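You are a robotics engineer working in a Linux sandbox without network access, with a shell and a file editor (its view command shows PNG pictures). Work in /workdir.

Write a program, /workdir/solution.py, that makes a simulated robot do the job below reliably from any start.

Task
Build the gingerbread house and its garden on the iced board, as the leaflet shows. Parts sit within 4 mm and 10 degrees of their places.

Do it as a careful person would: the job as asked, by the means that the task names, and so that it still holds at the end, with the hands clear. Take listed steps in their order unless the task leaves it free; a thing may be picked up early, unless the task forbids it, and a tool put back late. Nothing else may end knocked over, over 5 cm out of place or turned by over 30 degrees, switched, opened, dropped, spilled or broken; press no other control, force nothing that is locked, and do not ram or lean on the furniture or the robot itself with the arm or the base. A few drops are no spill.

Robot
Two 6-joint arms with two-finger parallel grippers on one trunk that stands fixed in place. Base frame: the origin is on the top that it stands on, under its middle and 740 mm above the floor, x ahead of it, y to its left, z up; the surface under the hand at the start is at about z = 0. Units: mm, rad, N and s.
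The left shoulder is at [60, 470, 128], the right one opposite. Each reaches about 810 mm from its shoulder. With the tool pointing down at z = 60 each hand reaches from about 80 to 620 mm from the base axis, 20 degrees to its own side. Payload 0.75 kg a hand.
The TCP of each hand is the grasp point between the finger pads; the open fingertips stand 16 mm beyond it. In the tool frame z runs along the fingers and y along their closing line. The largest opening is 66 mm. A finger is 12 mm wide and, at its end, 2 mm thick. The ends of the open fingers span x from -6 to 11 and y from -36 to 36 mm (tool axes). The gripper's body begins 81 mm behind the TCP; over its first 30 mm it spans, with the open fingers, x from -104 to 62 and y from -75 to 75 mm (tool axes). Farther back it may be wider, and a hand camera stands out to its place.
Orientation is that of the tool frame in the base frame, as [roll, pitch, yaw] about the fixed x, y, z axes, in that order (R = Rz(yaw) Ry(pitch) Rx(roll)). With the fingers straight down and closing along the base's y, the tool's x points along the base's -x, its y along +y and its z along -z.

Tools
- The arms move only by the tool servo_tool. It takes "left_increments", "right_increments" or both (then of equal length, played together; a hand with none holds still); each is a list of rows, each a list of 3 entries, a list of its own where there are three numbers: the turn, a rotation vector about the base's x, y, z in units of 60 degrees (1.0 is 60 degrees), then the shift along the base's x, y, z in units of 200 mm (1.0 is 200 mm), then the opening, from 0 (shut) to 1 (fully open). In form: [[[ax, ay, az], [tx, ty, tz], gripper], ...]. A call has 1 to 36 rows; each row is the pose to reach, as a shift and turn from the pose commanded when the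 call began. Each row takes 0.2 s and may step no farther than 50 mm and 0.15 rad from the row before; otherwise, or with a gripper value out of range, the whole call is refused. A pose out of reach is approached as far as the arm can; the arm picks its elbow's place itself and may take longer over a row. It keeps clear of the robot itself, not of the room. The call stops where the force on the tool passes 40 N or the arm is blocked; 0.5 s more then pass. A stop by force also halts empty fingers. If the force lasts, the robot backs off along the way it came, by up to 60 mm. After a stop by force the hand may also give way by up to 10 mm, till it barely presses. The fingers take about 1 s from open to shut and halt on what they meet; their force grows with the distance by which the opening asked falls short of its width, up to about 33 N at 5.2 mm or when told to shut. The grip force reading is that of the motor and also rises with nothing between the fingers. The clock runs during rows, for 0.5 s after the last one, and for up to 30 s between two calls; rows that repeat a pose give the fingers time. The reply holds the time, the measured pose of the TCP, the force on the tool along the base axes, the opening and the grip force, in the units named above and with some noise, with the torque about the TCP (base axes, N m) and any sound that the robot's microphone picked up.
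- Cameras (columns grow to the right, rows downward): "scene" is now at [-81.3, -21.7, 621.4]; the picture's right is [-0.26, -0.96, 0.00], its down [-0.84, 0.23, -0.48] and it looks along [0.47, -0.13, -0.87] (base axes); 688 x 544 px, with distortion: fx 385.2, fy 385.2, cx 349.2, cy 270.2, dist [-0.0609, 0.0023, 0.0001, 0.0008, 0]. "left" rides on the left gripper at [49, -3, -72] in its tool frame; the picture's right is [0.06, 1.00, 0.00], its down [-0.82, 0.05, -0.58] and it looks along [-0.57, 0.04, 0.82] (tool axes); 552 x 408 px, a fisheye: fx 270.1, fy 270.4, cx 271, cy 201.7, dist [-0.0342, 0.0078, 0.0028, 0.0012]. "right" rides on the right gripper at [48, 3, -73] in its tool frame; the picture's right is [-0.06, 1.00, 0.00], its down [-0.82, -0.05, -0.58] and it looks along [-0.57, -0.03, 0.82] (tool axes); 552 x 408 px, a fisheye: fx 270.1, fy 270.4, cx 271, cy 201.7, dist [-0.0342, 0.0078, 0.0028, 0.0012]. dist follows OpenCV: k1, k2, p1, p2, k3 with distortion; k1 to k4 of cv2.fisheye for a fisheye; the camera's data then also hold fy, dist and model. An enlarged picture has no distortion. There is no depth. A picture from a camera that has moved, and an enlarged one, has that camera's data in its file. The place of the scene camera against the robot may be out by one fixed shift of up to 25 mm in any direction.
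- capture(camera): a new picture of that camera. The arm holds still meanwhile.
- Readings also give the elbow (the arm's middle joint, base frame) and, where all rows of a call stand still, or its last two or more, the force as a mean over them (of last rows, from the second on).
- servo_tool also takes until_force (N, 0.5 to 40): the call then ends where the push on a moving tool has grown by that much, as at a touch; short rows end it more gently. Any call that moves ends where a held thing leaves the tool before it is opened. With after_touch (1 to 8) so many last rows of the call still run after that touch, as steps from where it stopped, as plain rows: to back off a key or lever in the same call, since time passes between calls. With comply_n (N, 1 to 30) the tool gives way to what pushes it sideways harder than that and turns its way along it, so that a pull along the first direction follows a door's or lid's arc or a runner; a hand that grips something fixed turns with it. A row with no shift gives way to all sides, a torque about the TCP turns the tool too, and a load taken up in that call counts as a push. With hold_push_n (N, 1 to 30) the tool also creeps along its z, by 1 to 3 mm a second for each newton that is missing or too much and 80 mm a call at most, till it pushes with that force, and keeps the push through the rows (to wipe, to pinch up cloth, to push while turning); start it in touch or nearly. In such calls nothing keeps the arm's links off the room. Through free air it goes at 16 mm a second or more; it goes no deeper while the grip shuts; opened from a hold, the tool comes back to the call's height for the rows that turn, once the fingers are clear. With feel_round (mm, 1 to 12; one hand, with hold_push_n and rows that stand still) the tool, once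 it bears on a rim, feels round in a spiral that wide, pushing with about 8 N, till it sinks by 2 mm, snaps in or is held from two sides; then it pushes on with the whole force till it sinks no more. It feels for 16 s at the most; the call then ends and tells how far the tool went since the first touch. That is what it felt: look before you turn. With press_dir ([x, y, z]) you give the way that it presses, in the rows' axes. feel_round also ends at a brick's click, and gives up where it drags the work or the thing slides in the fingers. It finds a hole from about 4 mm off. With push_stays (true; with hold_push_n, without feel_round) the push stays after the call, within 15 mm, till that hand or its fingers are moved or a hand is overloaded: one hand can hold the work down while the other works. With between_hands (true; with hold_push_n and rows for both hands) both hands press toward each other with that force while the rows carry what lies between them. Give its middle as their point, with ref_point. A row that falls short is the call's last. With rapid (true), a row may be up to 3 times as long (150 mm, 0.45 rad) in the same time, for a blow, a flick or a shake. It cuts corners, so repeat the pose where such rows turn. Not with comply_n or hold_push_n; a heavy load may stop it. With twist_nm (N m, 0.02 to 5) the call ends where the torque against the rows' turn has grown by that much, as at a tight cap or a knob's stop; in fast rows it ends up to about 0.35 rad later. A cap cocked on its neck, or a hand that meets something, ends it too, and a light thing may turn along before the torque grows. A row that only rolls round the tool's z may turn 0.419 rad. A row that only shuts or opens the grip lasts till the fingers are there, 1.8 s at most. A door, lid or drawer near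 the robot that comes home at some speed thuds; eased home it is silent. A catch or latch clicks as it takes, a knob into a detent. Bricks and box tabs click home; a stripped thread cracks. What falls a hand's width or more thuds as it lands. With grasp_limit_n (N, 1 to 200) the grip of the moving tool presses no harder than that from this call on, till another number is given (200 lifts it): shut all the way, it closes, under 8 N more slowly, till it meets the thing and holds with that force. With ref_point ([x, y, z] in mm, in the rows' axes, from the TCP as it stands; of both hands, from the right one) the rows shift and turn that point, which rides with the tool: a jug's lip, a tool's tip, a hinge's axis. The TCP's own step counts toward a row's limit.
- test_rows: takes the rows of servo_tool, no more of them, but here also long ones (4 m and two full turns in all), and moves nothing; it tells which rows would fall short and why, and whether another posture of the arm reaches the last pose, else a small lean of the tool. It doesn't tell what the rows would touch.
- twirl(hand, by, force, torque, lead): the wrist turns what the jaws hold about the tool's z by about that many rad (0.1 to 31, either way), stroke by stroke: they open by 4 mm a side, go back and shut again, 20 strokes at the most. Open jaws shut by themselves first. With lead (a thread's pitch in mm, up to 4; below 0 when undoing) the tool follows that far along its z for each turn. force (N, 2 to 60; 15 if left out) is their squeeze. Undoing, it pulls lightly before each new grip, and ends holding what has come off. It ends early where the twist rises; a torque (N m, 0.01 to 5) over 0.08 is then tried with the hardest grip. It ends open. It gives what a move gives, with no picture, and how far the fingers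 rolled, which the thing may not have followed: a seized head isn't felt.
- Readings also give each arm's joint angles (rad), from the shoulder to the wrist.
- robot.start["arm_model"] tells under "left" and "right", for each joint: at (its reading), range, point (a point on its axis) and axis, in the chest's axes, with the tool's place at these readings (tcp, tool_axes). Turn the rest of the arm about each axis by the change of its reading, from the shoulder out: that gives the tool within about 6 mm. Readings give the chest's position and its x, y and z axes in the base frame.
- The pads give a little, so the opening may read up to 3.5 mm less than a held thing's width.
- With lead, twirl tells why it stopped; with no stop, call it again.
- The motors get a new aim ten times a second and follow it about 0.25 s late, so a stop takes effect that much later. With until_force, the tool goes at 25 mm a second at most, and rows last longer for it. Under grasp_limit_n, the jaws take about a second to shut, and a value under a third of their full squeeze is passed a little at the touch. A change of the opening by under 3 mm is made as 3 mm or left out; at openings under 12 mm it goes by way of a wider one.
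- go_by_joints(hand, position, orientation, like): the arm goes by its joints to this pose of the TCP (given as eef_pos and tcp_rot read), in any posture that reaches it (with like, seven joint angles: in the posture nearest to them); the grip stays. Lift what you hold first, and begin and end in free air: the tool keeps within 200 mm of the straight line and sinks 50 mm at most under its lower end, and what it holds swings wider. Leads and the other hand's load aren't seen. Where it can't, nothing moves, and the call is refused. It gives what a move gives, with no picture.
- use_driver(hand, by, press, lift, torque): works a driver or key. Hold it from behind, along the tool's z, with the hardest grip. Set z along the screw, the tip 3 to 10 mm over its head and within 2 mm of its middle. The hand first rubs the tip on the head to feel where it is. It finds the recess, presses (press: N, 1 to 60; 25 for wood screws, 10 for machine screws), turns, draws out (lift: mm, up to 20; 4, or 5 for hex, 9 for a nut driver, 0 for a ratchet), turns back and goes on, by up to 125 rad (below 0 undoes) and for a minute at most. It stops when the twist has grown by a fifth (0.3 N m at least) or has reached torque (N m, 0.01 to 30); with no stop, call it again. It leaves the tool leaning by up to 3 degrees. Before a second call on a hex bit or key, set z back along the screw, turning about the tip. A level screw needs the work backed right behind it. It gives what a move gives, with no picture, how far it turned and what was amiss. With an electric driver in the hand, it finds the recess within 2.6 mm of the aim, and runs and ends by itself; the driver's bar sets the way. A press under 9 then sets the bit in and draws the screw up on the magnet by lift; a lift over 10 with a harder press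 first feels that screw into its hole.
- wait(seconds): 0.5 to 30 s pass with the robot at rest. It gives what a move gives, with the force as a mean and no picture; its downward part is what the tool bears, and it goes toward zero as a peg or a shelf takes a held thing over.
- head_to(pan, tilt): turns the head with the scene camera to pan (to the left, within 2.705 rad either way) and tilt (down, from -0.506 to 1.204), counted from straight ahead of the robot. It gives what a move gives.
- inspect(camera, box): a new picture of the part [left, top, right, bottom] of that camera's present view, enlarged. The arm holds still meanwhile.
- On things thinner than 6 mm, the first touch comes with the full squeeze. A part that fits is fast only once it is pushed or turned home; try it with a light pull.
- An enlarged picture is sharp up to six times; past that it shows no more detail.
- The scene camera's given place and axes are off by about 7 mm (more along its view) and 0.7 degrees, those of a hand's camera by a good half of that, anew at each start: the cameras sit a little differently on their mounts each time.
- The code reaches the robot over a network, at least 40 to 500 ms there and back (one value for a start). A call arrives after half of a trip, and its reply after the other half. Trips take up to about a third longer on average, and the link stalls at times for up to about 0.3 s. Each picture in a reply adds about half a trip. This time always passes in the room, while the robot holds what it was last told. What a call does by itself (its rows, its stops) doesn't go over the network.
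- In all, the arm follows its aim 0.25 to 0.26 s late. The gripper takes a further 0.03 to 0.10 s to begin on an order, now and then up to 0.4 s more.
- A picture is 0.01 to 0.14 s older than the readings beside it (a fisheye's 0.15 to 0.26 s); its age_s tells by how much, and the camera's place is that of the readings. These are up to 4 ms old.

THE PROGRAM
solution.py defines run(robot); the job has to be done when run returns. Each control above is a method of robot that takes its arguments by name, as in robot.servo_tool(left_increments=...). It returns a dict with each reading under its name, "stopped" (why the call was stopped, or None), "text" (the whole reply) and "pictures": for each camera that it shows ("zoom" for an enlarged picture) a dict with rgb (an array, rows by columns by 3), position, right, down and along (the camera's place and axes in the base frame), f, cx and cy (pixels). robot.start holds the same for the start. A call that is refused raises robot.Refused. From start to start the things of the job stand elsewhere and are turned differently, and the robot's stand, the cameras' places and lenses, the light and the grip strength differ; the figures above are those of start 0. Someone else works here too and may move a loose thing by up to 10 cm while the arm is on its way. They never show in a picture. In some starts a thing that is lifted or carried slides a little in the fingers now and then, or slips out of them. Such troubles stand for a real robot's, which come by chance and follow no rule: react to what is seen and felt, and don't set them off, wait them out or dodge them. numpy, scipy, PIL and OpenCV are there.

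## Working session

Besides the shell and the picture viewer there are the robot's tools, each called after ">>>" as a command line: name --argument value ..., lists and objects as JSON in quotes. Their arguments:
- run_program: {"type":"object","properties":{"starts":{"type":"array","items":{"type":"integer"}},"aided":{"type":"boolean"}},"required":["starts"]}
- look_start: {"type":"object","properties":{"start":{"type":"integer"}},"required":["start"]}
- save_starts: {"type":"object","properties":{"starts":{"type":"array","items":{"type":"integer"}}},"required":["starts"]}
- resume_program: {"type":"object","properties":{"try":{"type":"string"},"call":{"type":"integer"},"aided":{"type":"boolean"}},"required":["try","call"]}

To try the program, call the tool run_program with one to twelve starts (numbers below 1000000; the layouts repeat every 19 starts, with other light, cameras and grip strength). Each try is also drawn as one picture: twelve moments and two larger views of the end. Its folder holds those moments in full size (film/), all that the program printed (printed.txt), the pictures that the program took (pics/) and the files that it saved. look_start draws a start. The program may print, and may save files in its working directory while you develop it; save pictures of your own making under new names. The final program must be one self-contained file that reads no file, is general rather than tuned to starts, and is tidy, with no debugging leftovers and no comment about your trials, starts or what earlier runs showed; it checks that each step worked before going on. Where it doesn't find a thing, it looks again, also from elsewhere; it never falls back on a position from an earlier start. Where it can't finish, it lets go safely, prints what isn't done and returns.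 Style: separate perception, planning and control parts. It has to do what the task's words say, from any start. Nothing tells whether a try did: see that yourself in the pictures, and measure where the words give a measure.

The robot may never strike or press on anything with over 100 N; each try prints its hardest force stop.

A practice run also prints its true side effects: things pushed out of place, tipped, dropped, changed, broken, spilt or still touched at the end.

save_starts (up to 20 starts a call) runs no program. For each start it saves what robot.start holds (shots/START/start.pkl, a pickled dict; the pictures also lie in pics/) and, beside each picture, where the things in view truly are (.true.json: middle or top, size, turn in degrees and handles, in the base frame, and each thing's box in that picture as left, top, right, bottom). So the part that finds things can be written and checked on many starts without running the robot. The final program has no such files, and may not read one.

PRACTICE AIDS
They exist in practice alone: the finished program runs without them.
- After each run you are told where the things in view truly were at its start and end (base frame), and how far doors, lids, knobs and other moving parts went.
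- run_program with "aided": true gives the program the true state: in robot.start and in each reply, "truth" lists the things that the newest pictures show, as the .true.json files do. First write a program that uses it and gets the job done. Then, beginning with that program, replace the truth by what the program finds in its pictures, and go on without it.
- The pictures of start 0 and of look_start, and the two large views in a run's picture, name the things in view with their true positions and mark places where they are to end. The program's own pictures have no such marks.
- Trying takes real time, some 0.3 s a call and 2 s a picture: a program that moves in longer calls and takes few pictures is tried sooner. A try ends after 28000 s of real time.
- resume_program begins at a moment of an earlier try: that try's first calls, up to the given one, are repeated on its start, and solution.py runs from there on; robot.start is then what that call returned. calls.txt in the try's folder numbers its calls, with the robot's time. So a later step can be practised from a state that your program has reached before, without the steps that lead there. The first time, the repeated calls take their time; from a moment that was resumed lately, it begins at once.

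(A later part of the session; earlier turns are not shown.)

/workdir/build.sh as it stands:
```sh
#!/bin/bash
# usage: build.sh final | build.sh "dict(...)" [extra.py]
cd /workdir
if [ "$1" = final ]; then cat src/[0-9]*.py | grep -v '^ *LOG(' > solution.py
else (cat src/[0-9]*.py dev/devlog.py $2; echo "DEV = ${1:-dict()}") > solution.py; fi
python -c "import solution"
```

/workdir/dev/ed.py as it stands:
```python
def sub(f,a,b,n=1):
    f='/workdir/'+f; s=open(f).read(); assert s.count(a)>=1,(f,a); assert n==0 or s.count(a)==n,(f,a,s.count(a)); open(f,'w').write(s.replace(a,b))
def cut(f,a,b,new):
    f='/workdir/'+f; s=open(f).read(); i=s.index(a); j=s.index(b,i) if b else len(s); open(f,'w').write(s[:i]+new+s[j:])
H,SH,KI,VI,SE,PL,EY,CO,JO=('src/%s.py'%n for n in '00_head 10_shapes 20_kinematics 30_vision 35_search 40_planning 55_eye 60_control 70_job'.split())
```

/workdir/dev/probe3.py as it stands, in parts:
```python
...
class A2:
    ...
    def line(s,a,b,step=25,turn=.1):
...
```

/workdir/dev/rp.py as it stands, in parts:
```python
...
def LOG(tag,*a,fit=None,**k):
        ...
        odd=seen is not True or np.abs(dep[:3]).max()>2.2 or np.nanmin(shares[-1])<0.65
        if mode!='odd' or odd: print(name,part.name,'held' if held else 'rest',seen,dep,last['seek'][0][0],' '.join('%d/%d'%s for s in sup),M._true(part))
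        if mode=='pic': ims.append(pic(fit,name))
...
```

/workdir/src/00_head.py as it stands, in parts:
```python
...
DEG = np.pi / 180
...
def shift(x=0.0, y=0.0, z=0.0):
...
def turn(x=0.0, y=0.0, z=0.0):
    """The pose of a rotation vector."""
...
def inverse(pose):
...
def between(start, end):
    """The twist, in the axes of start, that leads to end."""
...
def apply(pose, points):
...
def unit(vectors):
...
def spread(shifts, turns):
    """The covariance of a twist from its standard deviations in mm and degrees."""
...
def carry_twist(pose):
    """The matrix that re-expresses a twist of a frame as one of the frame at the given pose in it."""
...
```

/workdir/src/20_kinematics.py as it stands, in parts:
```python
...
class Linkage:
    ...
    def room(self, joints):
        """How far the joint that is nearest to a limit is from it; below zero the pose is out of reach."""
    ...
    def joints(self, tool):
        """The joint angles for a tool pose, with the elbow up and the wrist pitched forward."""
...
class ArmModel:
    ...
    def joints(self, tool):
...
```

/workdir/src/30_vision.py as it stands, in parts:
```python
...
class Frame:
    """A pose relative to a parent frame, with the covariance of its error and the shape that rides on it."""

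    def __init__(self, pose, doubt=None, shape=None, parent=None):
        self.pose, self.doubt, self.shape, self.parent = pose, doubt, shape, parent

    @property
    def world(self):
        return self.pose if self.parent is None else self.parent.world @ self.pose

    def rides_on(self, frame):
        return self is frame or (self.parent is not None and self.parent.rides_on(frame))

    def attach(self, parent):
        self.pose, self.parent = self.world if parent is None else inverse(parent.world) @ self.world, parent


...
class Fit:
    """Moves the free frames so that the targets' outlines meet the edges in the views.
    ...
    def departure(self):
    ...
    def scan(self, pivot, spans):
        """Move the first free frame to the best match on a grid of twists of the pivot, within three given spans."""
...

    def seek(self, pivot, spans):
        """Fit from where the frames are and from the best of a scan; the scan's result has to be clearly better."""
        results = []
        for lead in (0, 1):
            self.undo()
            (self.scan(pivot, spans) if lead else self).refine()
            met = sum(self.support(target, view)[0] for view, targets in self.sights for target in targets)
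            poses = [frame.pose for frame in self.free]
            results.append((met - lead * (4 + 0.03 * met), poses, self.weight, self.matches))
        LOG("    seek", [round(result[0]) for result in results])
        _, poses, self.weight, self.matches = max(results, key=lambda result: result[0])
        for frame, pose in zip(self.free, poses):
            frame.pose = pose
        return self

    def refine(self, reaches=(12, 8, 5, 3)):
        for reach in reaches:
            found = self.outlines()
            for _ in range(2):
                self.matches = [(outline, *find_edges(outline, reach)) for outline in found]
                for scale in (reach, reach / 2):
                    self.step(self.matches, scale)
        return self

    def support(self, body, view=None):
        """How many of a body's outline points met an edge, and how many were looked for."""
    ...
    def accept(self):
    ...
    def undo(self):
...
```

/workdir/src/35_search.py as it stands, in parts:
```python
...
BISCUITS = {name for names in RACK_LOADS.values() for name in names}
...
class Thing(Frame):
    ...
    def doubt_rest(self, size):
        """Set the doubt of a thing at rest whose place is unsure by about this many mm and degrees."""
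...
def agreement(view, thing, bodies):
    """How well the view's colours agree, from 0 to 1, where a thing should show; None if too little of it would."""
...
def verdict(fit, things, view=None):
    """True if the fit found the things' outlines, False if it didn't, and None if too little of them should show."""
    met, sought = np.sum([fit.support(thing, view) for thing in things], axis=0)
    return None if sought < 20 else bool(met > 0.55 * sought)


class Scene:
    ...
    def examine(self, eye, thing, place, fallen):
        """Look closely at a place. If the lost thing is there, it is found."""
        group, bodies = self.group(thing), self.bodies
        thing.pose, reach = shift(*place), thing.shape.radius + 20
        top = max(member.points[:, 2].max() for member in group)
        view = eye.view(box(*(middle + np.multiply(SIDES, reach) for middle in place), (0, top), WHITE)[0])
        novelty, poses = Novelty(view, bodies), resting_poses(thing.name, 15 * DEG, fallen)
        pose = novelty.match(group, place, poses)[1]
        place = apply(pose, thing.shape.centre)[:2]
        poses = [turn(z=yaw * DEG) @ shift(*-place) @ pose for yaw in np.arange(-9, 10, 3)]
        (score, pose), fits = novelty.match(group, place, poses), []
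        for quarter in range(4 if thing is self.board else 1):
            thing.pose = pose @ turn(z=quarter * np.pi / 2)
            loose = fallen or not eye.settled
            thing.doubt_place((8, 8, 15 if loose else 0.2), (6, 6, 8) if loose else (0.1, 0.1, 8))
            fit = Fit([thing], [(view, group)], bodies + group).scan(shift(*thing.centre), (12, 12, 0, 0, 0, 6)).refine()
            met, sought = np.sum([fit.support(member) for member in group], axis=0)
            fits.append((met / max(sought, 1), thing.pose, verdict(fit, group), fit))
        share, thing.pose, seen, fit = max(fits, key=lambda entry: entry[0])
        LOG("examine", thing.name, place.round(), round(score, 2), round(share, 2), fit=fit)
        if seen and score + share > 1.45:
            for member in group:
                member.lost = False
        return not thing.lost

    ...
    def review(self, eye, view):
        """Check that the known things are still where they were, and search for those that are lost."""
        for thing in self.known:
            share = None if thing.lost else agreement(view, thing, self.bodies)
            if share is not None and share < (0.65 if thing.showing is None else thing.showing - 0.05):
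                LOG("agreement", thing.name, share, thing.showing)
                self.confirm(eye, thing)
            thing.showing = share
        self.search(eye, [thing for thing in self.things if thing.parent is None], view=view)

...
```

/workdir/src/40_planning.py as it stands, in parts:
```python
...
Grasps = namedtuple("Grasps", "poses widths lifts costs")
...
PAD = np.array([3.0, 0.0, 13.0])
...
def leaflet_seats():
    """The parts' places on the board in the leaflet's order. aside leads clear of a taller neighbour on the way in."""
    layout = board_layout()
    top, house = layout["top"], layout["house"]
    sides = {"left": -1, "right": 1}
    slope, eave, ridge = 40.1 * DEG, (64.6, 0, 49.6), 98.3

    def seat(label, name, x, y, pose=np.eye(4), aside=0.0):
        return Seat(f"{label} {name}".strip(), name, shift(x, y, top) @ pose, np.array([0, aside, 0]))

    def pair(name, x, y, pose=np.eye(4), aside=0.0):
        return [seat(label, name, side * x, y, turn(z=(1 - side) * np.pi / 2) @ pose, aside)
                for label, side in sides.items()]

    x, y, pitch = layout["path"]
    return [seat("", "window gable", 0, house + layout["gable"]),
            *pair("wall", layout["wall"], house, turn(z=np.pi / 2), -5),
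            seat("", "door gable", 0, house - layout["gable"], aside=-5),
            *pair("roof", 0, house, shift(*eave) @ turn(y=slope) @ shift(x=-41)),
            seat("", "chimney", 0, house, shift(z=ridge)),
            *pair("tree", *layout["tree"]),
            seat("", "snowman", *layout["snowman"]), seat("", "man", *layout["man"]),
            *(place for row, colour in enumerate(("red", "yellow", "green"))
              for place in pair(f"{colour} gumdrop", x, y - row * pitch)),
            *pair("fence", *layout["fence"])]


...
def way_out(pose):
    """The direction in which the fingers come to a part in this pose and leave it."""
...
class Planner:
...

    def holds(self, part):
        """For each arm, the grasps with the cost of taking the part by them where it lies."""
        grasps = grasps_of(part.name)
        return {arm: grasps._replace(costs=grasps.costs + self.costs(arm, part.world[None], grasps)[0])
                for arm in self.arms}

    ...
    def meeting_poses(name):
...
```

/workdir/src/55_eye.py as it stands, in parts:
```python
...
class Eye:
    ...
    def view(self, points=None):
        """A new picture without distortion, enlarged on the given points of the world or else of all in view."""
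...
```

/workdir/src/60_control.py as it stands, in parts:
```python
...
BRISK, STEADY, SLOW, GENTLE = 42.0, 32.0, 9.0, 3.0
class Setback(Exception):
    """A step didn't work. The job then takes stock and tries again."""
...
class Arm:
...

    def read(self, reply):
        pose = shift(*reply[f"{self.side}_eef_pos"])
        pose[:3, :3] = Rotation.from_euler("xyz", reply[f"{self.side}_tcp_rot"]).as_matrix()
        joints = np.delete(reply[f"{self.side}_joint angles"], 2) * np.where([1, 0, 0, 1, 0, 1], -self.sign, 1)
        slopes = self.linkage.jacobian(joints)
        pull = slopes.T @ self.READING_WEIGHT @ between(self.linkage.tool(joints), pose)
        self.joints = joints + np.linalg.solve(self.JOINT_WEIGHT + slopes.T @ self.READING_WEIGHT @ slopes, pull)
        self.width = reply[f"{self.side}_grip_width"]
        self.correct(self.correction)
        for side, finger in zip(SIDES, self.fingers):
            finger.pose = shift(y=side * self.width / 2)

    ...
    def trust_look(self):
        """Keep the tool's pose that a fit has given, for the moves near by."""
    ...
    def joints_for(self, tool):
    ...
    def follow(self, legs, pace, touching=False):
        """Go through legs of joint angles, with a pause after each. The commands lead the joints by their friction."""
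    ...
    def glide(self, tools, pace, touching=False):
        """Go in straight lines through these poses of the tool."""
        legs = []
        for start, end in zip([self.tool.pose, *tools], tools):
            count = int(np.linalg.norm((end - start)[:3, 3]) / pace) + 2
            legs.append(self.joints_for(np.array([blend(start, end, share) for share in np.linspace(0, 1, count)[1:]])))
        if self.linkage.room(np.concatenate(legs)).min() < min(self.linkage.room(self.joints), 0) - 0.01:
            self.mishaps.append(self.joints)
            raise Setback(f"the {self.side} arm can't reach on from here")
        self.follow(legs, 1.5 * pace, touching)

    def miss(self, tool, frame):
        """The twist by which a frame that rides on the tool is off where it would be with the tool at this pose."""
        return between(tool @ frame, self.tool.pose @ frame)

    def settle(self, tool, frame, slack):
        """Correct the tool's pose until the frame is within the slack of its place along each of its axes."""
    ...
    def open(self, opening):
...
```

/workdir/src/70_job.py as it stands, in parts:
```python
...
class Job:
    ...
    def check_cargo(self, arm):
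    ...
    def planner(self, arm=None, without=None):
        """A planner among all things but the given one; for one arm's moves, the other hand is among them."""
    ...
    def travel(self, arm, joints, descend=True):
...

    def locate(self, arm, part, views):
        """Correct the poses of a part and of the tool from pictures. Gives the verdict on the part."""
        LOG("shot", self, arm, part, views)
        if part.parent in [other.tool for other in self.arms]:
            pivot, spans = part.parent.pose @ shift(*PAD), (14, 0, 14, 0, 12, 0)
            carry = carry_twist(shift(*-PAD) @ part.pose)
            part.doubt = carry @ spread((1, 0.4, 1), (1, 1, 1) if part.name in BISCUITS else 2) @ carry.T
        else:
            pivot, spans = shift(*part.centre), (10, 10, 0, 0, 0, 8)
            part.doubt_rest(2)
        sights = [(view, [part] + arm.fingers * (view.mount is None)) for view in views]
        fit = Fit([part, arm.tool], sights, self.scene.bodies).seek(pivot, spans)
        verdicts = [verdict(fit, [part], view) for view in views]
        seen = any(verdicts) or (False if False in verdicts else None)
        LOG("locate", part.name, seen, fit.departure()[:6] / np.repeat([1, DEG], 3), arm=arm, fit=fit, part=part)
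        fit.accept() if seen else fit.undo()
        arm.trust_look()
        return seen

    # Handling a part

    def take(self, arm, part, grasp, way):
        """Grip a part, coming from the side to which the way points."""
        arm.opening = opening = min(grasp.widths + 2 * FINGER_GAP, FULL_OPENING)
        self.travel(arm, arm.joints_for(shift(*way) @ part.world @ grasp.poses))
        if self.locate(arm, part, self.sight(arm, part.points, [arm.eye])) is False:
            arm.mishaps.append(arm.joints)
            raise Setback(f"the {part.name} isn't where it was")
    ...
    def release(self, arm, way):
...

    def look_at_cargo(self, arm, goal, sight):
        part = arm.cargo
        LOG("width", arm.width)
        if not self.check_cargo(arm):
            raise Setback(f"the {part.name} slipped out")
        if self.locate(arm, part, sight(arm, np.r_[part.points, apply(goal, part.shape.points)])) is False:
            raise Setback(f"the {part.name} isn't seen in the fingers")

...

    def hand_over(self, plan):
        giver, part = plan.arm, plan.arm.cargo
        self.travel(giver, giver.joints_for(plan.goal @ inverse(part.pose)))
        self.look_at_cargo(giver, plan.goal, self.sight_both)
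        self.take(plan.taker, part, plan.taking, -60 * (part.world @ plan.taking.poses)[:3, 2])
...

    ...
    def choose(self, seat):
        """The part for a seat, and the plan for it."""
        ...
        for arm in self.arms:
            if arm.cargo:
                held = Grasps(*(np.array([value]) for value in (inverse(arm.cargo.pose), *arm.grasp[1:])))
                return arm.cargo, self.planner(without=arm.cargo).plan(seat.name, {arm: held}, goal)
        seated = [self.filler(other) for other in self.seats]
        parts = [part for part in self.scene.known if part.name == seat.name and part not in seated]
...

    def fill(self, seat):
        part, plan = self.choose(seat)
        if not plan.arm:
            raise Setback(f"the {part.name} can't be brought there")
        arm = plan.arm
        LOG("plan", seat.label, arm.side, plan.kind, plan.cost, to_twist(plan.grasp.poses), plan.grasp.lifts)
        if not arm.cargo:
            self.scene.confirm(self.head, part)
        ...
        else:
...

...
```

View /workdir/v/a.png

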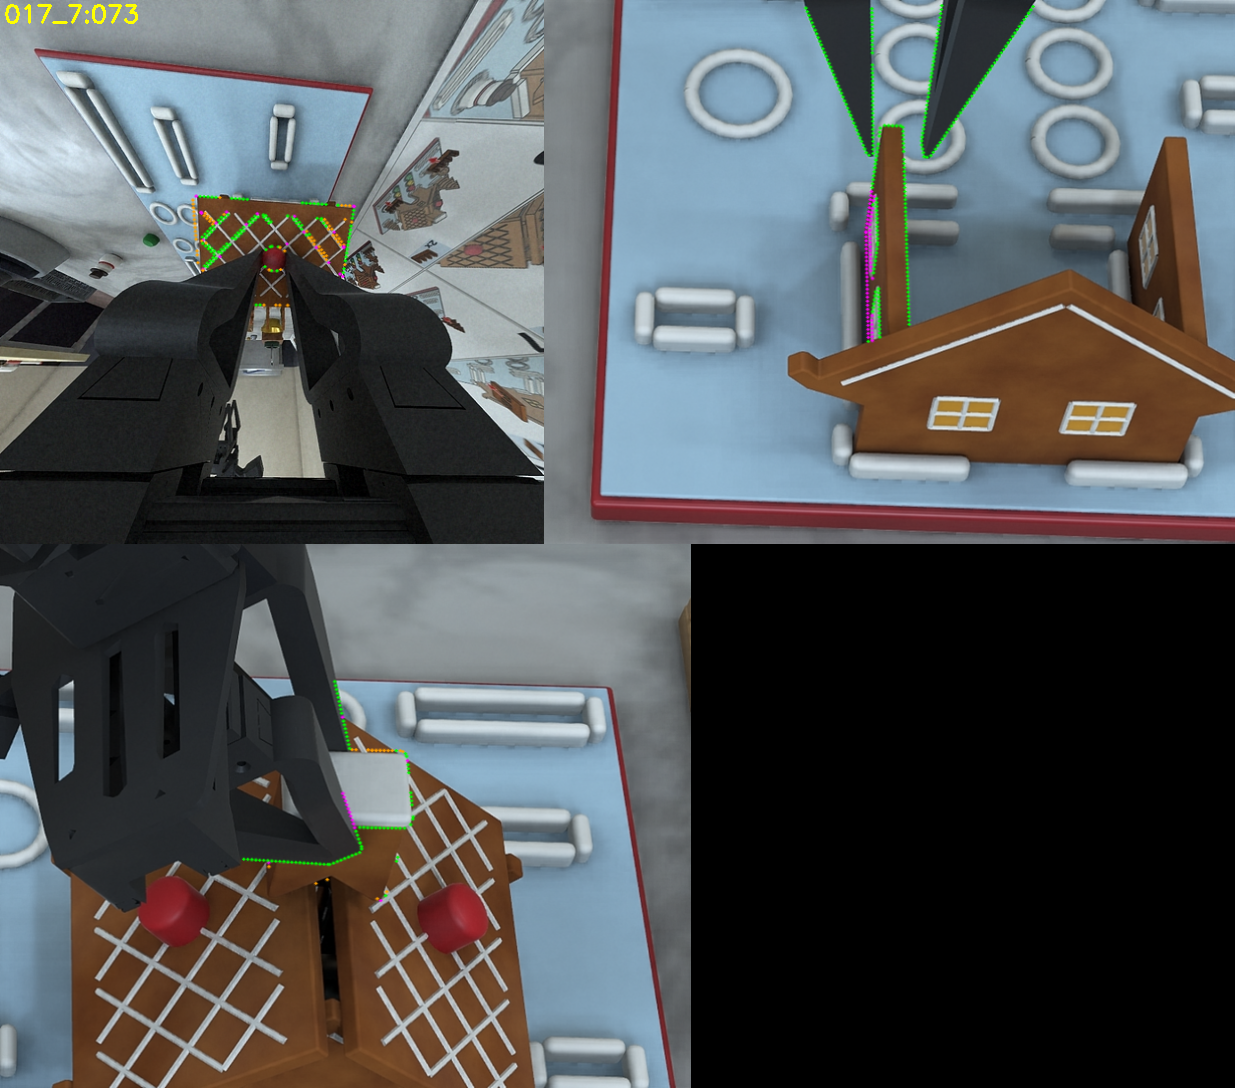

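```bash
cd /workdir && python - <<'EOF'
exec(open('dev/ed.py').read())
# verdicts and seek
sub(SE,'return None if sought < 20 else bool(met > 0.55 * sought)','return None if sought < 20 else bool(met > 0.42 * sought)')
sub(SE,'if seen and score + share > 1.45:','if seen and share > 0.6 and score + share > 1.5:')
cut(VI,'    def seek(self, pivot, spans):','    def refine(','''    def seek(self, pivot, spans, leans=(0,)):
        """Fit from where the frames are, and from scans that begin at these turns about the pivot's y.

        The result of a scan has to be clearly better than the first.
        """
        results, frame = [], self.free[0]
        for lean in (None, *leans):
            self.undo()
            if lean is not None:
                frame.pose = frame.pose @ inverse(frame.world) @ pivot @ turn(y=lean * DEG) @ inverse(pivot) @ frame.world
                self.scan(pivot, spans)
            self.refine()
            met = sum(self.support(target, view)[0] for view, targets in self.sights for target in targets)
            poses = [frame.pose for frame in self.free]
            results.append((met if lean is None else 0.96 * met - 6, poses, self.weight, self.matches))
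        LOG("    seek", [round(result[0]) for result in results])
        _, poses, self.weight, self.matches = max(results, key=lambda result: result[0])
        for frame, pose in zip(self.free, poses):
            frame.pose = pose
        return self

''')
sub(SE,'''            share = None if thing.lost else agreement(view, thing, self.bodies)
''','''            held = thing.parent is not None and thing.parent not in self.things
            share = None if thing.lost or held else agreement(view, thing, self.bodies)
''')
# seats
sub(PL,'slope, eave, ridge = 40.1 * DEG, (64.6, 0, 49.6), 98.3','slope, eave, ridge = 40.1 * DEG, (64.2, 0, 50.6), 101.0')
# control
cut(CO,'        if self.linkage.room(np.concatenate(legs)).min()','    def miss(','''        low, high = np.minimum(self.linkage.low, self.joints), np.maximum(self.linkage.high, self.joints)
        self.follow([np.clip(leg, low, high) for leg in legs], 1.5 * pace, touching)

''')
sub(CO,'"""Go in straight lines through these poses of the tool."""','"""Go in straight lines through these poses of the tool, as far as the joints\' limits allow."""')
sub(PL,'''    def holds(self, part):
''','''    def display(self, arm, eye):
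        """The joint angles with which the cargo is shown to a camera, as nearly as can be along the closing line."""
        poses = self.meeting_poses(arm.cargo.name)
        tools = poses @ inverse(arm.cargo.pose)
        sight = np.einsum("ni,nij->nj", unit(tools[:, :3, 3] - eye.frame.world[:3, 3]), tools[:, :3, :3])
        costs = self.costs(arm, poses, arm.held)[:, 0] + 3 * (np.maximum(sight[:, 2], 0.5) - np.abs(sight[:, 1]))
        return arm.model.joints(tools[costs.argmin()]) if np.isfinite(costs.min()) else arm.home

    def holds(self, part):
''')
sub(CO,'''    def read(self, reply):
''','''    @property
    def held(self):
        """The grasp in which the cargo now is, as a set of one."""
        return Grasps(*(np.array([value]) for value in (inverse(self.cargo.pose), *self.grasp[1:])))

    def read(self, reply):
''')
cut(JO,'    def locate(self, arm, part, views):','    # Handling a part','''    def locate(self, arm, part, views, leans=(0,)):
        """Correct the poses of a part and of the tool from pictures. Gives the verdict on the part."""
        LOG("shot", self, arm, part, views)
        held = part.parent in [other.tool for other in self.arms]
        if held:
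            carry = carry_twist(shift(*-PAD) @ part.pose)
            part.doubt = carry @ spread((1, 0.4, 1), 1 if part.name in BISCUITS else 2) @ carry.T
        else:
            part.doubt_rest(2)
        sights = [(view, [part] + arm.fingers * (view.mount is None)) for view in views]
        fit = Fit([part, arm.tool], sights, self.scene.bodies)
        fit.seek(part.parent.pose @ shift(*PAD), (16, 0, 16, 0, 12, 0), leans) if held else fit.refine()
        verdicts = [verdict(fit, [part], view) for view in views]
        seen = any(verdicts) or (False if False in verdicts else None)
        LOG("locate", part.name, seen, fit.departure()[:6] / np.repeat([1, DEG], 3), arm=arm, fit=fit, part=part)
        fit.accept() if seen else fit.undo()
        arm.trust_look()
        return seen

''')
cut(JO,'    def look_at_cargo(','    def hand_over(','''    def look_at_cargo(self, arm, goal, sight, leans=(0,)):
        """Find how the cargo sits in the fingers. Tells whether it has slid since the last look."""
        part, before = arm.cargo, arm.cargo.pose
        if not self.check_cargo(arm):
            raise Setback(f"the {part.name} slipped out")
        views = sight(arm, np.r_[part.points, apply(goal, part.shape.points)])
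        arm.tool.doubt = arm.tool.doubt + spread(0.015 * np.linalg.norm((goal - part.world)[:3, 3]), 0)
        if self.locate(arm, part, views, leans) is False:
            raise Setback(f"the {part.name} isn't seen in the fingers")
        return np.abs(between(before, part.pose) / np.repeat([1, DEG], 3)).max() > 4

    def display(self, arm):
        """Show the cargo to the scene camera, in case it has slid far."""
        self.travel(arm, self.planner(arm).display(arm, self.head))
        self.look_at_cargo(arm, arm.cargo.world, self.sight_both, (0, -22, 22, -44, 44))

    def sight_both(self, arm, focus):
        return self.sight(arm, focus, (arm.eye, self.head))

    def set_down(self, arm, goal, aside, parent):
        """Carry the cargo over its goal, line it up by sight, lower it and let go."""
        part, way, sight = arm.cargo, way_out(goal), self.sight_board if parent else self.sight_both
        place = Frame(goal)
        place.attach(parent)

        def tool(height, offset=0):
            return shift(*height * way + offset) @ place.world @ inverse(part.pose)

        for descend in (False, True):
            self.travel(arm, arm.joints_for(tool(self.HOVER, aside)), descend)
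            slid = self.look_at_cargo(arm, place.world, sight)
            if slid and np.isinf(self.planner(arm).costs(arm, place.world[None], arm.held)):
                raise Setback(f"the {part.name} has slid in the fingers")
        arm.settle(tool(self.HOVER), part.pose, (1.2, 1.0, 3))
        for height in (4.5, 0.6):
            if np.abs(arm.miss(tool(height), part.pose)[:2]).max() < 3:
                arm.glide([tool(height)], GENTLE, touching=True)
            miss = arm.miss(tool(height), part.pose)
            LOG("lowered", part.name, miss / np.repeat([1, DEG], 3))
            if miss[2] > 3.5:
                arm.mishaps.append(arm.joints)
                arm.glide([tool(self.HOVER)], SLOW)
                raise Setback(f"the {part.name} didn't go home")
        part.parent, part.pose, part.showing = parent, place.pose, None
        self.release(arm, arm.grasp.lifts * way)
        if self.locate(arm, part, sight(arm, part.points)) is False:
            raise Setback(f"the {part.name} didn't stay")
        LOG("placed", part.name, between(place.world, part.world) / np.repeat([1, DEG], 3))

''')
sub(JO,'''                held = Grasps(*(np.array([value]) for value in (inverse(arm.cargo.pose), *arm.grasp[1:])))
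                return arm.cargo, self.planner(without=arm.cargo).plan(seat.name, {arm: held}, goal)
''','''                return arm.cargo, self.planner(without=arm.cargo).plan(seat.name, {arm: arm.held}, goal)
''')
sub(JO,'''    def fill(self, seat):
        part, plan = self.choose(seat)
''','''    def fill(self, seat):
        """Bring a part to a seat, or a stage nearer to it."""
        for arm in self.arms:
            if arm.cargo:
                self.display(arm)
        part, plan = self.choose(seat)
''')
EOF
grep -n "last\['seek'\]" dev/rp.py; sed -i "s/last\['seek'\]\[0\]\[0\]/last.pop('seek',[['']])[0][0]/" dev/rp.py; cd dev;  python rp.py odd '017_*' 2>&1 | grep -v Warn | cut -c1-170 | grep -v "gumdrop" | tail -30; cat t4.py | head -60
```

```text
39:        if mode!='odd' or odd: print(name,part.name,'held' if held else 'rest',seen,dep,last['seek'][0][0],' '.join('%d/%d'%s for s in sup),M._true(part))
017_0:056 wall rest True [ 0.1 -1.9  0.1 -1.1  0.   0. ] [316, 296] 92/96 110/174  ERR [-0.2 -1.  -1. ] tilt 1/0
017_0:093 chimney held True [ 0.6 -0.2 -0.1 -0.2 -0.5  0.1] [166, 153] 84/90 28/47  ERR [ 0.6 -0.3  0.5] tilt 1/0
017_0:095 chimney rest True [ 0.3  2.3  2.6 -0.3  0.8 -0.7]  132/147 45/47  ERR [ 0.8  0.6 -1. ] tilt 1/0
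017_0:101 chimney held True [-0.  -0.2  0.4  0.  -0.  -0.2] [107, 105] 60/87 12/23  ERR [1.  0.6 0.7] tilt 0/0
017_0:105 chimney rest True [-0.1 -0.1  3.  -1.2  0.1  0.1] [99, 83] 140/158 69/72  ERR [ 0.3 -0.4 -0.7] tilt 1/0
017_0:109 tree held True [ 0.1 -0.2 -0.6 -0.1  1.   0.7] [374, 339] 63/100 292/311  ERR [ 1.2  2.1 -1.5] tilt 1/0
017_0:111 tree held True [-0.4  0.4  0.   0.5  1.   0.9] [300, 286] 42/91 256/275  ERR [ 0.7  1.3 -0.3] tilt 1/0
017_0:125 snowman held True [ 0.2 -0.2  0.4 -0.1 -0.3 -0.2] [190, 166] 25/46 76/87  ERR [-0.1  1.3  0.9] tilt 0/0
017_4:048 wall held False [ 0.5 -0.2 -7.5 -0.7 -3.2 -0.8] [4, 6] 0/110 0/18  ERR [-2.6 -5.1  2.9] tilt 0/1
017_4:050 wall held False [-0.3  0.  -0.3  0.   0.  -0. ] [2, -1] 2/118 0/15  ERR [-3.1 -4.5  2.3] tilt 0/0
017_4:052 wall held False [-0.2  0.  -0.2  0.   0.  -0. ] [4, 2] 2/125 0/13  ERR [-3.2 -4.5  2.3] tilt 0/1
017_4:054 wall held False [-0.1  0.  -0.1  0.   0.  -0. ] [4, 3] 2/127 0/14  ERR [-2.8 -4.8  3. ] tilt 0/1
017_4:056 wall held False [-0.1  0.  -0.1  0.   0.  -0. ] [3, 1] 2/125 0/15  ERR [-3.1 -4.3  3.1] tilt 0/1
017_4:058 wall held False [ 0.  0.  0. -0. -0.  0.] [2, 1] 2/125 0/15  ERR [-4.  -5.3  3.3] tilt 0/1
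017_7:037 window gable held True [ 2.6  0.8 -0.5  0.7 -0.4  0. ] [552, 520] 94/132 437/450  ERR [-0.8  0.2 -1.4] tilt 1/0
017_7:039 window gable held True [-2.8  0.2  0.2  0.2  0.3 -0. ] [572, 549] 120/131 426/432  ERR [-0.9  0.  -0.1] tilt 1/1
017_7:071 roof held True [ 0.4  0.4  0.3 -1.2  0.9  0.5] [793, 753] 141/232 612/666  ERR [-0.5 -0.6  0.5] tilt 40/40
017_7:073 roof held True [-0.9 -0.1 -0.9 -0.3  0.2  0.7] [686, 655] 120/210 544/629  ERR [-0.9 -0.6 -0.2] tilt 40/41
n 122 quantiles [[0.02, 0.54, 0.94], [0.61, 0.77, 0.96]]
import load
from fake import *
ims=[]
def log(*a,fit=None):
    if a[3]+a[4]<1.72 or a[4]<.75:
        print('   ',*a); ims.append(cv2.resize(draw(fit,fit.sights[0][0]),(340,270)))
load.LOG=log
OUT={}
for n in map(int,sys.argv[1:]):
    t0=time.time(); r=FakeRobot(n); eye=Eye(r,'scene'); sc=Scene(); wide=eye.view()
    sc.search(eye,[sc.board],view=wide); sc.level(eye)
    sc.search(eye,[t for t in sc.things if t.parent is None],view=wide)
    tr=[truthpose(t) for t in r.start['truth']]
    A=np.array([t.world[:2,3] for t in sc.known]); pairs=[]
    for k,T in tr:
        c=[t for t in sc.known if t.name==k]
        if c: t=min(c,key=lambda t:np.linalg.norm(t.world[:2,3]-T[:2,3])); pairs.append((k,t.world,T))
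    X=np.array([p[1][:2,3] for p in pairs]); Y=np.array([p[2][:2,3] for p in pairs]); ok=np.linalg.norm(X-Y,axis=1)<45
    a=(X[ok]-X[ok].mean(0))@[1,1j]; b=(Y[ok]-Y[ok].mean(0))@[1,1j]; z=(b*a.conj()).sum(); rot=z/abs(z)
    e=((X-X[ok].mean(0))@[1,1j])*rot-(Y-Y[ok].mean(0))@[1,1j]
    dy=[(yaw_of(p[1])+np.angle(rot)-yaw_of(p[2])+np.pi/2)%np.pi/DEG-90 for p in pairs if not is_round(p[0])]
    print(n,'%.0fs'%(time.time()-t0),r.n,'pics; lost',[t.name for t in sc.things if t.lost],'err',[(p[0],round(abs(x),1)) for p,x in zip(pairs,e) if abs(x)>1.5],'yaw %.1f'%np.abs(dy).max(),'scale %.4f'%(abs(z)/(abs(a)**2).sum()),flush=True)
    W=shift(*Y[ok].mean(0))@turn(z=np.angle(rot))@shift(*-X[ok].mean(0))
    cl=Novelty(wide,sc.known).clutter(apply(inverse(W),np.c_[Heights.PLACES.reshape(-1,2),np.zeros(Heights.SIZE.prod())])[:,:2]).reshape(Heights.SIZE)
    pickle.dump(([(t.name,W@t.world) for t in sc.known],cl.astype(np.float16)),open(f'/tmp/scene{n}.pkl','wb'))
if ims: mont(ims[:30],6,'../v/a.png',1)
```

```bash
cd /workdir && ./build.sh "dict(steps=40)" && du -sh runs && df -h /workdir | tail -1 && (for i in $(seq 1 60); do free -m | awk 'NR==2{print $3}'; sleep 30; done > /tmp/mem.txt 2>&1 &)
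```

```text
2.1G	runs
/dev/vda        252G  3.7G   78G   5% /
```

>>> run_program --starts '[0,1,4,7,5,10]' --aided true

```text
start 0: the program ran to its end; ended at 853 s after 438 calls; force stops 0; side effects: ginger drop3 is still touched; picture: runs/018_start0/film.png
truly, at the start (base frame, mm): iced cake board middle [342.0, -131.0, 11.0], turned 87.0 degrees; window gable middle [492.0, 106.0, 62.0], turned -94.0 degrees; door gable middle [450.0, 109.0, 62.0], turned -94.0 degrees; gingerbread wall middle [366.0, 115.0, 40.0], turned -94.0 degrees; gingerbread wall middle [408.0, 112.0, 40.0], turned -94.0 degrees; gingerbread roof middle [263.0, 96.0, 10.0], turned -104.0 degrees; gingerbread roof middle [193.0, 260.0, 10.0], turned -89.0 degrees; gingerbread chimney middle [97.0, 31.0, 20.0], turned 159.0 degrees; gingerbread tree middle [432.0, -332.0, 50.0], turned -95.0 degrees; gingerbread tree middle [474.0, -335.0, 50.0], turned -95.0 degrees; gingerbread man middle [390.0, -328.0, 44.0], turned -95.0 degrees; sugar snowman middle [138.0, -251.0, 24.0], turned -139.0 degrees; gingerbread fence middle [307.0, -321.0, 29.0], turned -95.0 degrees; gingerbread fence middle [349.0, -325.0, 29.0], turned -95.0 degrees; red gumdrop middle [212.0, -531.0, 9.0], turned -11.0 degrees; red gumdrop middle [179.0, -83.0, 9.0], turned -99.0 degrees
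truly, at the end (base frame, mm): iced cake board middle [342.0, -131.0, 11.0], turned 87.0 degrees; window gable middle [247.0, -126.0, 66.0], turned -93.0 degrees; door gable middle [335.0, -131.0, 66.0], turned -92.0 degrees; gingerbread wall middle [289.0, -172.0, 44.0], turned -3.0 degrees; gingerbread wall middle [294.0, -85.0, 44.0], turned -2.0 degrees; gingerbread roof middle [291.0, -168.0, 98.0], turned 86.0 degrees; gingerbread roof middle [293.0, -89.0, 98.0], turned -94.0 degrees; gingerbread chimney middle [293.0, -129.0, 135.0], turned -94.0 degrees; gingerbread tree middle [287.0, -230.0, 54.0], turned -94.0 degrees; gingerbread tree middle [296.0, -27.0, 54.0], turned 87.0 degrees; gingerbread man middle [380.0, -222.0, 48.0], turned 87.0 degrees; sugar snowman middle [388.0, -45.0, 38.0], turned -55.0 degrees; gingerbread fence middle [307.0, -321.0, 29.0], turned -95.0 degrees; gingerbread fence middle [348.0, -325.0, 29.0], turned -95.0 degrees; red gumdrop middle [368.0, -158.0, 23.0], turned -56.0 degrees; yellow gumdrop middle [256.0, -296.0, 9.0], turned -91.0 degrees
right red gumdrop: the red gumdrop isn't seen in the fingers
right red gumdrop: the red gumdrop didn't stay
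left yellow gumdrop: the yellow gumdrop isn't seen in the fingers
left yellow gumdrop: the yellow gumdrop isn't seen in the fingers
left yellow gumdrop: the yellow gumdrop isn't seen in the fingers
left yellow gumdrop: the yellow gumdrop isn't seen in the fingers
left yellow gumdrop: the yellow gumdrop isn't seen in the fingers
left yellow gumdrop: the yellow gumdrop isn't seen in the fingers
left yellow gumdrop: the yellow gumdrop isn't seen in the fingers
Not done: left yellow gumdrop, right yellow gumdrop, left green gumdrop, right green gumdrop, left fence, right fence
real 1277 s, robot calls 1131 s, cpu 132 s

start 1: the program ran to its end; ended at 377 s after 177 calls; force stops 0; side effects: ginger front is still touched; picture: runs/018_start1/film.png
truly, at the start (base frame, mm): iced cake board middle [398.0, -47.0, 11.0], turned -90.0 degrees; window gable middle [483.0, 204.0, 62.0], turned -78.0 degrees; door gable middle [442.0, 195.0, 62.0], turned -78.0 degrees; gingerbread wall middle [360.0, 177.0, 40.0], turned -78.0 degrees; gingerbread wall middle [401.0, 186.0, 40.0], turned -78.0 degrees; gingerbread roof middle [191.0, -132.0, 10.0], turned 154.0 degrees; gingerbread roof middle [181.0, 314.0, 10.0], turned -61.0 degrees; gingerbread chimney middle [121.0, 200.0, 20.0], turned -14.0 degrees; gingerbread tree middle [433.0, -241.0, 50.0], turned -88.0 degrees; gingerbread tree middle [475.0, -240.0, 50.0], turned -88.0 degrees; gingerbread man middle [391.0, -243.0, 44.0], turned -88.0 degrees; sugar snowman middle [266.0, -324.0, 24.0], turned -36.0 degrees; gingerbread fence middle [307.0, -245.0, 29.0], turned -88.0 degrees; gingerbread fence middle [349.0, -244.0, 29.0], turned -88.0 degrees; red gumdrop middle [138.0,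 -349.0, 9.0], turned -56.0 degrees; red gumdrop middle [214.0, 50.0, 9.0], turned 180.0 degrees
truly, at the end (base frame, mm): iced cake board middle [398.0, -47.0, 11.0], turned -90.0 degrees; window gable middle [492.0, -47.0, 66.0], turned -90.0 degrees; door gable middle [281.0, 484.0, 234.0], turned 3.0 degrees; gingerbread wall middle [449.0, -5.0, 44.0], turned -180.0 degrees; gingerbread wall middle [440.0, -117.0, 25.0], turned 0.0 degrees; gingerbread roof middle [191.0, -132.0, 10.0], turned 154.0 degrees; gingerbread roof middle [181.0, 314.0, 10.0], turned -61.0 degrees; gingerbread chimney middle [121.0, 200.0, 20.0], turned -14.0 degrees; gingerbread tree middle [433.0, -241.0, 50.0], turned -88.0 degrees; gingerbread tree middle [475.0, -240.0, 50.0], turned -88.0 degrees; gingerbread man middle [391.0, -243.0, 44.0], turned -88.0 degrees; sugar snowman middle [266.0, -324.0, 24.0], turned -36.0 degrees; gingerbread fence middle [307.0, -245.0, 29.0], turned -88.0 degrees; gingerbread fence middle [349.0, -244.0, 29.0], turned -88.0 degrees; red gumdrop middle [138.0, -349.0, 9.0], turned -56.0 degrees; red gumdrop middle [214.0, 50.0, 9.0], turned 180.0 degrees
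door gable: the door gable didn't go home
door gable: the door gable can't be brought there
door gable: the door gable can't be brought there
door gable: the door gable can't be brought there
door gable: the door gable can't be brought there
door gable: the door gable can't be brought there
door gable: the door gable can't be brought there
Not done: door gable, left roof, right roof, chimney, left tree, right tree, snowman, man, left red gumdrop, right red gumdrop, left yellow gumdrop, right yellow gumdrop, left green gumdrop, right green gumdrop, left fence, right fence
real 567 s, robot calls 475 s, cpu 74 s

start 4: the program ran to its end; ended at 1100 s after 532 calls; force stops 0; side effects: none; picture: runs/018_start4/film.png
truly, at the start (base frame, mm): iced cake board middle [358.0, -37.0, 11.0], turned -89.0 degrees; window gable middle [490.0, 249.0, 62.0], turned -76.0 degrees; door gable middle [449.0, 239.0, 62.0], turned -76.0 degrees; gingerbread wall middle [367.0, 218.0, 40.0], turned -76.0 degrees; gingerbread wall middle [408.0, 229.0, 40.0], turned -76.0 degrees; gingerbread roof middle [128.0, 112.0, 10.0], turned -178.0 degrees; gingerbread roof middle [136.0, 300.0, 10.0], turned 150.0 degrees; gingerbread chimney middle [295.0, 199.0, 20.0], turned -1.0 degrees; gingerbread tree middle [460.0, -235.0, 50.0], turned -90.0 degrees; gingerbread tree middle [502.0, -235.0, 50.0], turned -90.0 degrees; gingerbread man middle [418.0, -235.0, 44.0], turned -90.0 degrees; sugar snowman middle [152.0, -325.0, 24.0], turned 146.0 degrees; gingerbread fence middle [334.0, -235.0, 29.0], turned -90.0 degrees; gingerbread fence middle [376.0, -235.0, 29.0], turned -90.0 degrees; red gumdrop middle [389.0, -391.0, 9.0], turned -17.0 degrees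; red gumdrop middle [426.0, -330.0, 9.0], turned 17.0 degrees
truly, at the end (base frame, mm): iced cake board middle [358.0, -37.0, 11.0], turned -89.0 degrees; window gable middle [452.0, -37.0, 66.0], turned -90.0 degrees; door gable middle [365.0, -37.0, 66.0], turned -89.0 degrees; gingerbread wall middle [408.0, 7.0, 44.0], turned 0.0 degrees; gingerbread wall middle [408.0, -80.0, 44.0], turned 1.0 degrees; gingerbread roof middle [408.0, 3.0, 98.0], turned 90.0 degrees; gingerbread roof middle [408.0, -77.0, 98.0], turned -90.0 degrees; gingerbread chimney middle [409.0, -37.0, 135.0], turned 90.0 degrees; gingerbread tree middle [407.0, 64.0, 54.0], turned -89.0 degrees; gingerbread tree middle [409.0, -138.0, 54.0], turned -90.0 degrees; gingerbread man middle [315.0, 50.0, 48.0], turned 90.0 degrees; sugar snowman middle [317.0, -125.0, 38.0], turned -95.0 degrees; gingerbread fence middle [266.0, -126.0, 33.0], turned -90.0 degrees; gingerbread fence middle [262.0, 50.0, 33.0], turned 91.0 degrees; red gumdrop middle [331.0, -12.0, 23.0], turned 130.0 degrees; red gumdrop middle [331.0, -64.0, 23.0], turned -147.0 degrees
left roof: the roof isn't where it was
left yellow gumdrop: the yellow gumdrop isn't seen in the fingers
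left yellow gumdrop: the yellow gumdrop isn't seen in the fingers
left yellow gumdrop: the yellow gumdrop didn't stay
The house and its garden are built.
real 1560 s, robot calls 1404 s, cpu 140 s

start 7: the program ran to its end; ended at 1075 s after 532 calls; force stops 0; side effects: ginger fence0 is still touched; picture: runs/018_start7/film.png
truly, at the start (base frame, mm): iced cake board middle [369.0, 20.0, 11.0], turned -93.0 degrees; window gable middle [414.0, 292.0, 62.0], turned -73.0 degrees; door gable middle [373.0, 281.0, 62.0], turned -73.0 degrees; gingerbread wall middle [293.0, 257.0, 40.0], turned -73.0 degrees; gingerbread wall middle [333.0, 269.0, 40.0], turned -73.0 degrees; gingerbread roof middle [130.0, 97.0, 10.0], turned -4.0 degrees; gingerbread roof middle [76.0, 247.0, 10.0], turned -31.0 degrees; gingerbread chimney middle [266.0, 457.0, 20.0], turned 19.0 degrees; gingerbread tree middle [406.0, -216.0, 50.0], turned -95.0 degrees; gingerbread tree middle [448.0, -220.0, 50.0], turned -95.0 degrees; gingerbread man middle [364.0, -213.0, 44.0], turned -95.0 degrees; sugar snowman middle [114.0, -42.0, 24.0], turned -115.0 degrees; gingerbread fence middle [281.0, -206.0, 29.0], turned -95.0 degrees; gingerbread fence middle [323.0, -209.0, 29.0], turned -95.0 degrees; red gumdrop middle [217.0, -131.0, 9.0], turned 85.0 degrees; red gumdrop middle [331.0, -337.0, 9.0], turned -45.0 degrees
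truly, at the end (base frame, mm): iced cake board middle [369.0, 20.0, 11.0], turned -94.0 degrees; window gable middle [463.0, 15.0, 66.0], turned -93.0 degrees; door gable middle [376.0, 21.0, 66.0], turned -94.0 degrees; gingerbread wall middle [422.0, 62.0, 44.0], turned 176.0 degrees; gingerbread wall middle [417.0, -26.0, 44.0], turned -3.0 degrees; gingerbread roof middle [422.0, 57.0, 98.0], turned -94.0 degrees; gingerbread roof middle [417.0, -22.0, 98.0], turned 86.0 degrees; gingerbread chimney middle [420.0, 18.0, 135.0], turned -94.0 degrees; gingerbread tree middle [426.0, 117.0, 54.0], turned 86.0 degrees; gingerbread tree middle [413.0, -84.0, 54.0], turned -94.0 degrees; gingerbread man middle [333.0, 111.0, 48.0], turned 87.0 degrees; sugar snowman middle [323.0, -65.0, 38.0], turned 62.0 degrees; gingerbread fence middle [276.0, -481.0, 249.0], turned 2.0 degrees; gingerbread fence middle [322.0, -209.0, 29.0], turned -95.0 degrees; red gumdrop middle [344.0, 48.0, 23.0], turned -149.0 degrees; red gumdrop middle [342.0, -4.0, 23.0], turned 79.0 degrees
chimney: the chimney has slid in the fingers
man: the man has slid in the fingers
left yellow gumdrop: the yellow gumdrop didn't stay
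right yellow gumdrop: the yellow gumdrop didn't stay
left fence: the fence didn't go home
left fence: the fence can't be brought there
left fence: the fence can't be brought there
left fence: the fence can't be brought there
left fence: the fence can't be brought there
left fence: the fence can't be brought there
left fence: the fence can't be brought there
Not done: left fence, right fence
real 1622 s, robot calls 1445 s, cpu 162 s

start 5: the program ran to its end; ended at 227 s after 119 calls; force stops 0; side effects: none; picture: runs/018_start5/film.png
truly, at the start (base frame, mm): iced cake board middle [391.0, -83.0, 11.0], turned -87.0 degrees; window gable middle [488.0, 159.0, 62.0], turned -82.0 degrees; door gable middle [446.0, 153.0, 62.0], turned -82.0 degrees; gingerbread wall middle [363.0, 141.0, 40.0], turned -82.0 degrees; gingerbread wall middle [404.0, 147.0, 40.0], turned -82.0 degrees; gingerbread roof middle [150.0, 84.0, 10.0], turned -174.0 degrees; gingerbread roof middle [381.0, 317.0, 10.0], turned 14.0 degrees; gingerbread chimney middle [275.0, 141.0, 20.0], turned 140.0 degrees; gingerbread tree middle [431.0, -287.0, 50.0], turned -92.0 degrees; gingerbread tree middle [473.0, -289.0, 50.0], turned -92.0 degrees; gingerbread man middle [390.0, -285.0, 44.0], turned -92.0 degrees; sugar snowman middle [308.0, -381.0, 24.0], turned -6.0 degrees; gingerbread fence middle [306.0, -282.0, 29.0], turned -92.0 degrees; gingerbread fence middle [348.0, -283.0, 29.0], turned -92.0 degrees; red gumdrop middle [199.0, -24.0, 9.0], turned 21.0 degrees; red gumdrop middle [226.0, -74.0, 9.0], turned -62.0 degrees
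truly, at the end (base frame, mm): iced cake board middle [391.0, -83.0, 11.0], turned -87.0 degrees; window gable middle [484.0, -79.0, 66.0], turned -87.0 degrees; door gable middle [446.0, 153.0, 62.0], turned -82.0 degrees; gingerbread wall middle [439.0, -38.0, 44.0], turned 3.0 degrees; gingerbread wall middle [404.0, 147.0, 40.0], turned -82.0 degrees; gingerbread roof middle [150.0, 84.0, 10.0], turned -174.0 degrees; gingerbread roof middle [381.0, 317.0, 10.0], turned 14.0 degrees; gingerbread chimney middle [275.0, 141.0, 20.0], turned 140.0 degrees; gingerbread tree middle [431.0, -287.0, 50.0], turned -92.0 degrees; gingerbread tree middle [473.0, -289.0, 50.0], turned -92.0 degrees; gingerbread man middle [390.0, -285.0, 44.0], turned -92.0 degrees; sugar snowman middle [308.0, -381.0, 24.0], turned -6.0 degrees; gingerbread fence middle [306.0, -282.0, 29.0], turned -92.0 degrees; gingerbread fence middle [348.0, -283.0, 29.0], turned -92.0 degrees; red gumdrop middle [199.0, -24.0, 9.0], turned 21.0 degrees; red gumdrop middle [226.0, -74.0, 9.0], turned -62.0 degrees
right wall: there is no free way
right wall: there is no free way
right wall: there is no free way
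right wall: there is no free way
right wall: there is no free way
right wall: there is no free way
right wall: there is no free way
Not done: right wall, door gable, left roof, right roof, chimney, left tree, right tree, snowman, man, left red gumdrop, right red gumdrop, left yellow gumdrop, right yellow gumdrop, left green gumdrop, right green gumdrop, left fence, right fence
real 308 s, robot calls 251 s, cpu 47 s

start 10: the program ran to its end; ended at 401 s after 200 calls; force stops 0; side effects: ginger side0 is still touched; picture: runs/018_start10/film.png
truly, at the start (base frame, mm): iced cake board middle [405.0, -33.0, 11.0], turned -89.0 degrees; window gable middle [444.0, 201.0, 62.0], turned -88.0 degrees; door gable middle [402.0, 200.0, 62.0], turned -88.0 degrees; gingerbread wall middle [318.0, 198.0, 40.0], turned -88.0 degrees; gingerbread wall middle [360.0, 199.0, 40.0], turned -88.0 degrees; gingerbread roof middle [175.0, -23.0, 10.0], turned -157.0 degrees; gingerbread roof middle [115.0, 238.0, 10.0], turned -139.0 degrees; gingerbread chimney middle [240.0, 185.0, 20.0], turned -139.0 degrees; gingerbread tree middle [429.0, -246.0, 50.0], turned -89.0 degrees; gingerbread tree middle [471.0, -245.0, 50.0], turned -89.0 degrees; gingerbread man middle [387.0, -246.0, 44.0], turned -89.0 degrees; sugar snowman middle [205.0, -391.0, 24.0], turned 111.0 degrees; gingerbread fence middle [303.0, -247.0, 29.0], turned -89.0 degrees; gingerbread fence middle [345.0, -247.0, 29.0], turned -89.0 degrees; red gumdrop middle [354.0, -376.0, 9.0], turned 85.0 degrees; red gumdrop middle [259.0, -195.0, 9.0], turned -81.0 degrees
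truly, at the end (base frame, mm): iced cake board middle [405.0, -33.0, 11.0], turned -89.0 degrees; window gable middle [499.0, -30.0, 66.0], turned -90.0 degrees; door gable middle [402.0, 200.0, 62.0], turned -88.0 degrees; gingerbread wall middle [288.0, 479.0, 255.0], turned 3.0 degrees; gingerbread wall middle [360.0, 199.0, 40.0], turned -88.0 degrees; gingerbread roof middle [175.0, -23.0, 10.0], turned -157.0 degrees; gingerbread roof middle [115.0, 238.0, 10.0], turned -139.0 degrees; gingerbread chimney middle [240.0, 185.0, 20.0], turned -139.0 degrees; gingerbread tree middle [429.0, -246.0, 50.0], turned -89.0 degrees; gingerbread tree middle [471.0, -245.0, 50.0], turned -89.0 degrees; gingerbread man middle [387.0, -246.0, 44.0], turned -89.0 degrees; sugar snowman middle [205.0, -391.0, 24.0], turned 111.0 degrees; gingerbread fence middle [303.0, -247.0, 29.0], turned -89.0 degrees; gingerbread fence middle [345.0, -247.0, 29.0], turned -89.0 degrees; red gumdrop middle [354.0, -376.0, 9.0], turned 85.0 degrees; red gumdrop middle [259.0, -195.0, 9.0], turned -81.0 degrees
left wall: the wall didn't go home
left wall: the wall didn't go home
left wall: the wall didn't go home
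left wall: the wall didn't go home
left wall: the wall didn't go home
Not done: left wall, right wall, door gable, left roof, right roof, chimney, left tree, right tree, snowman, man, left red gumdrop, right red gumdrop, left yellow gumdrop, right yellow gumdrop, left green gumdrop, right green gumdrop, left fence, right fence
real 597 s, robot calls 516 s, cpu 69 s
```

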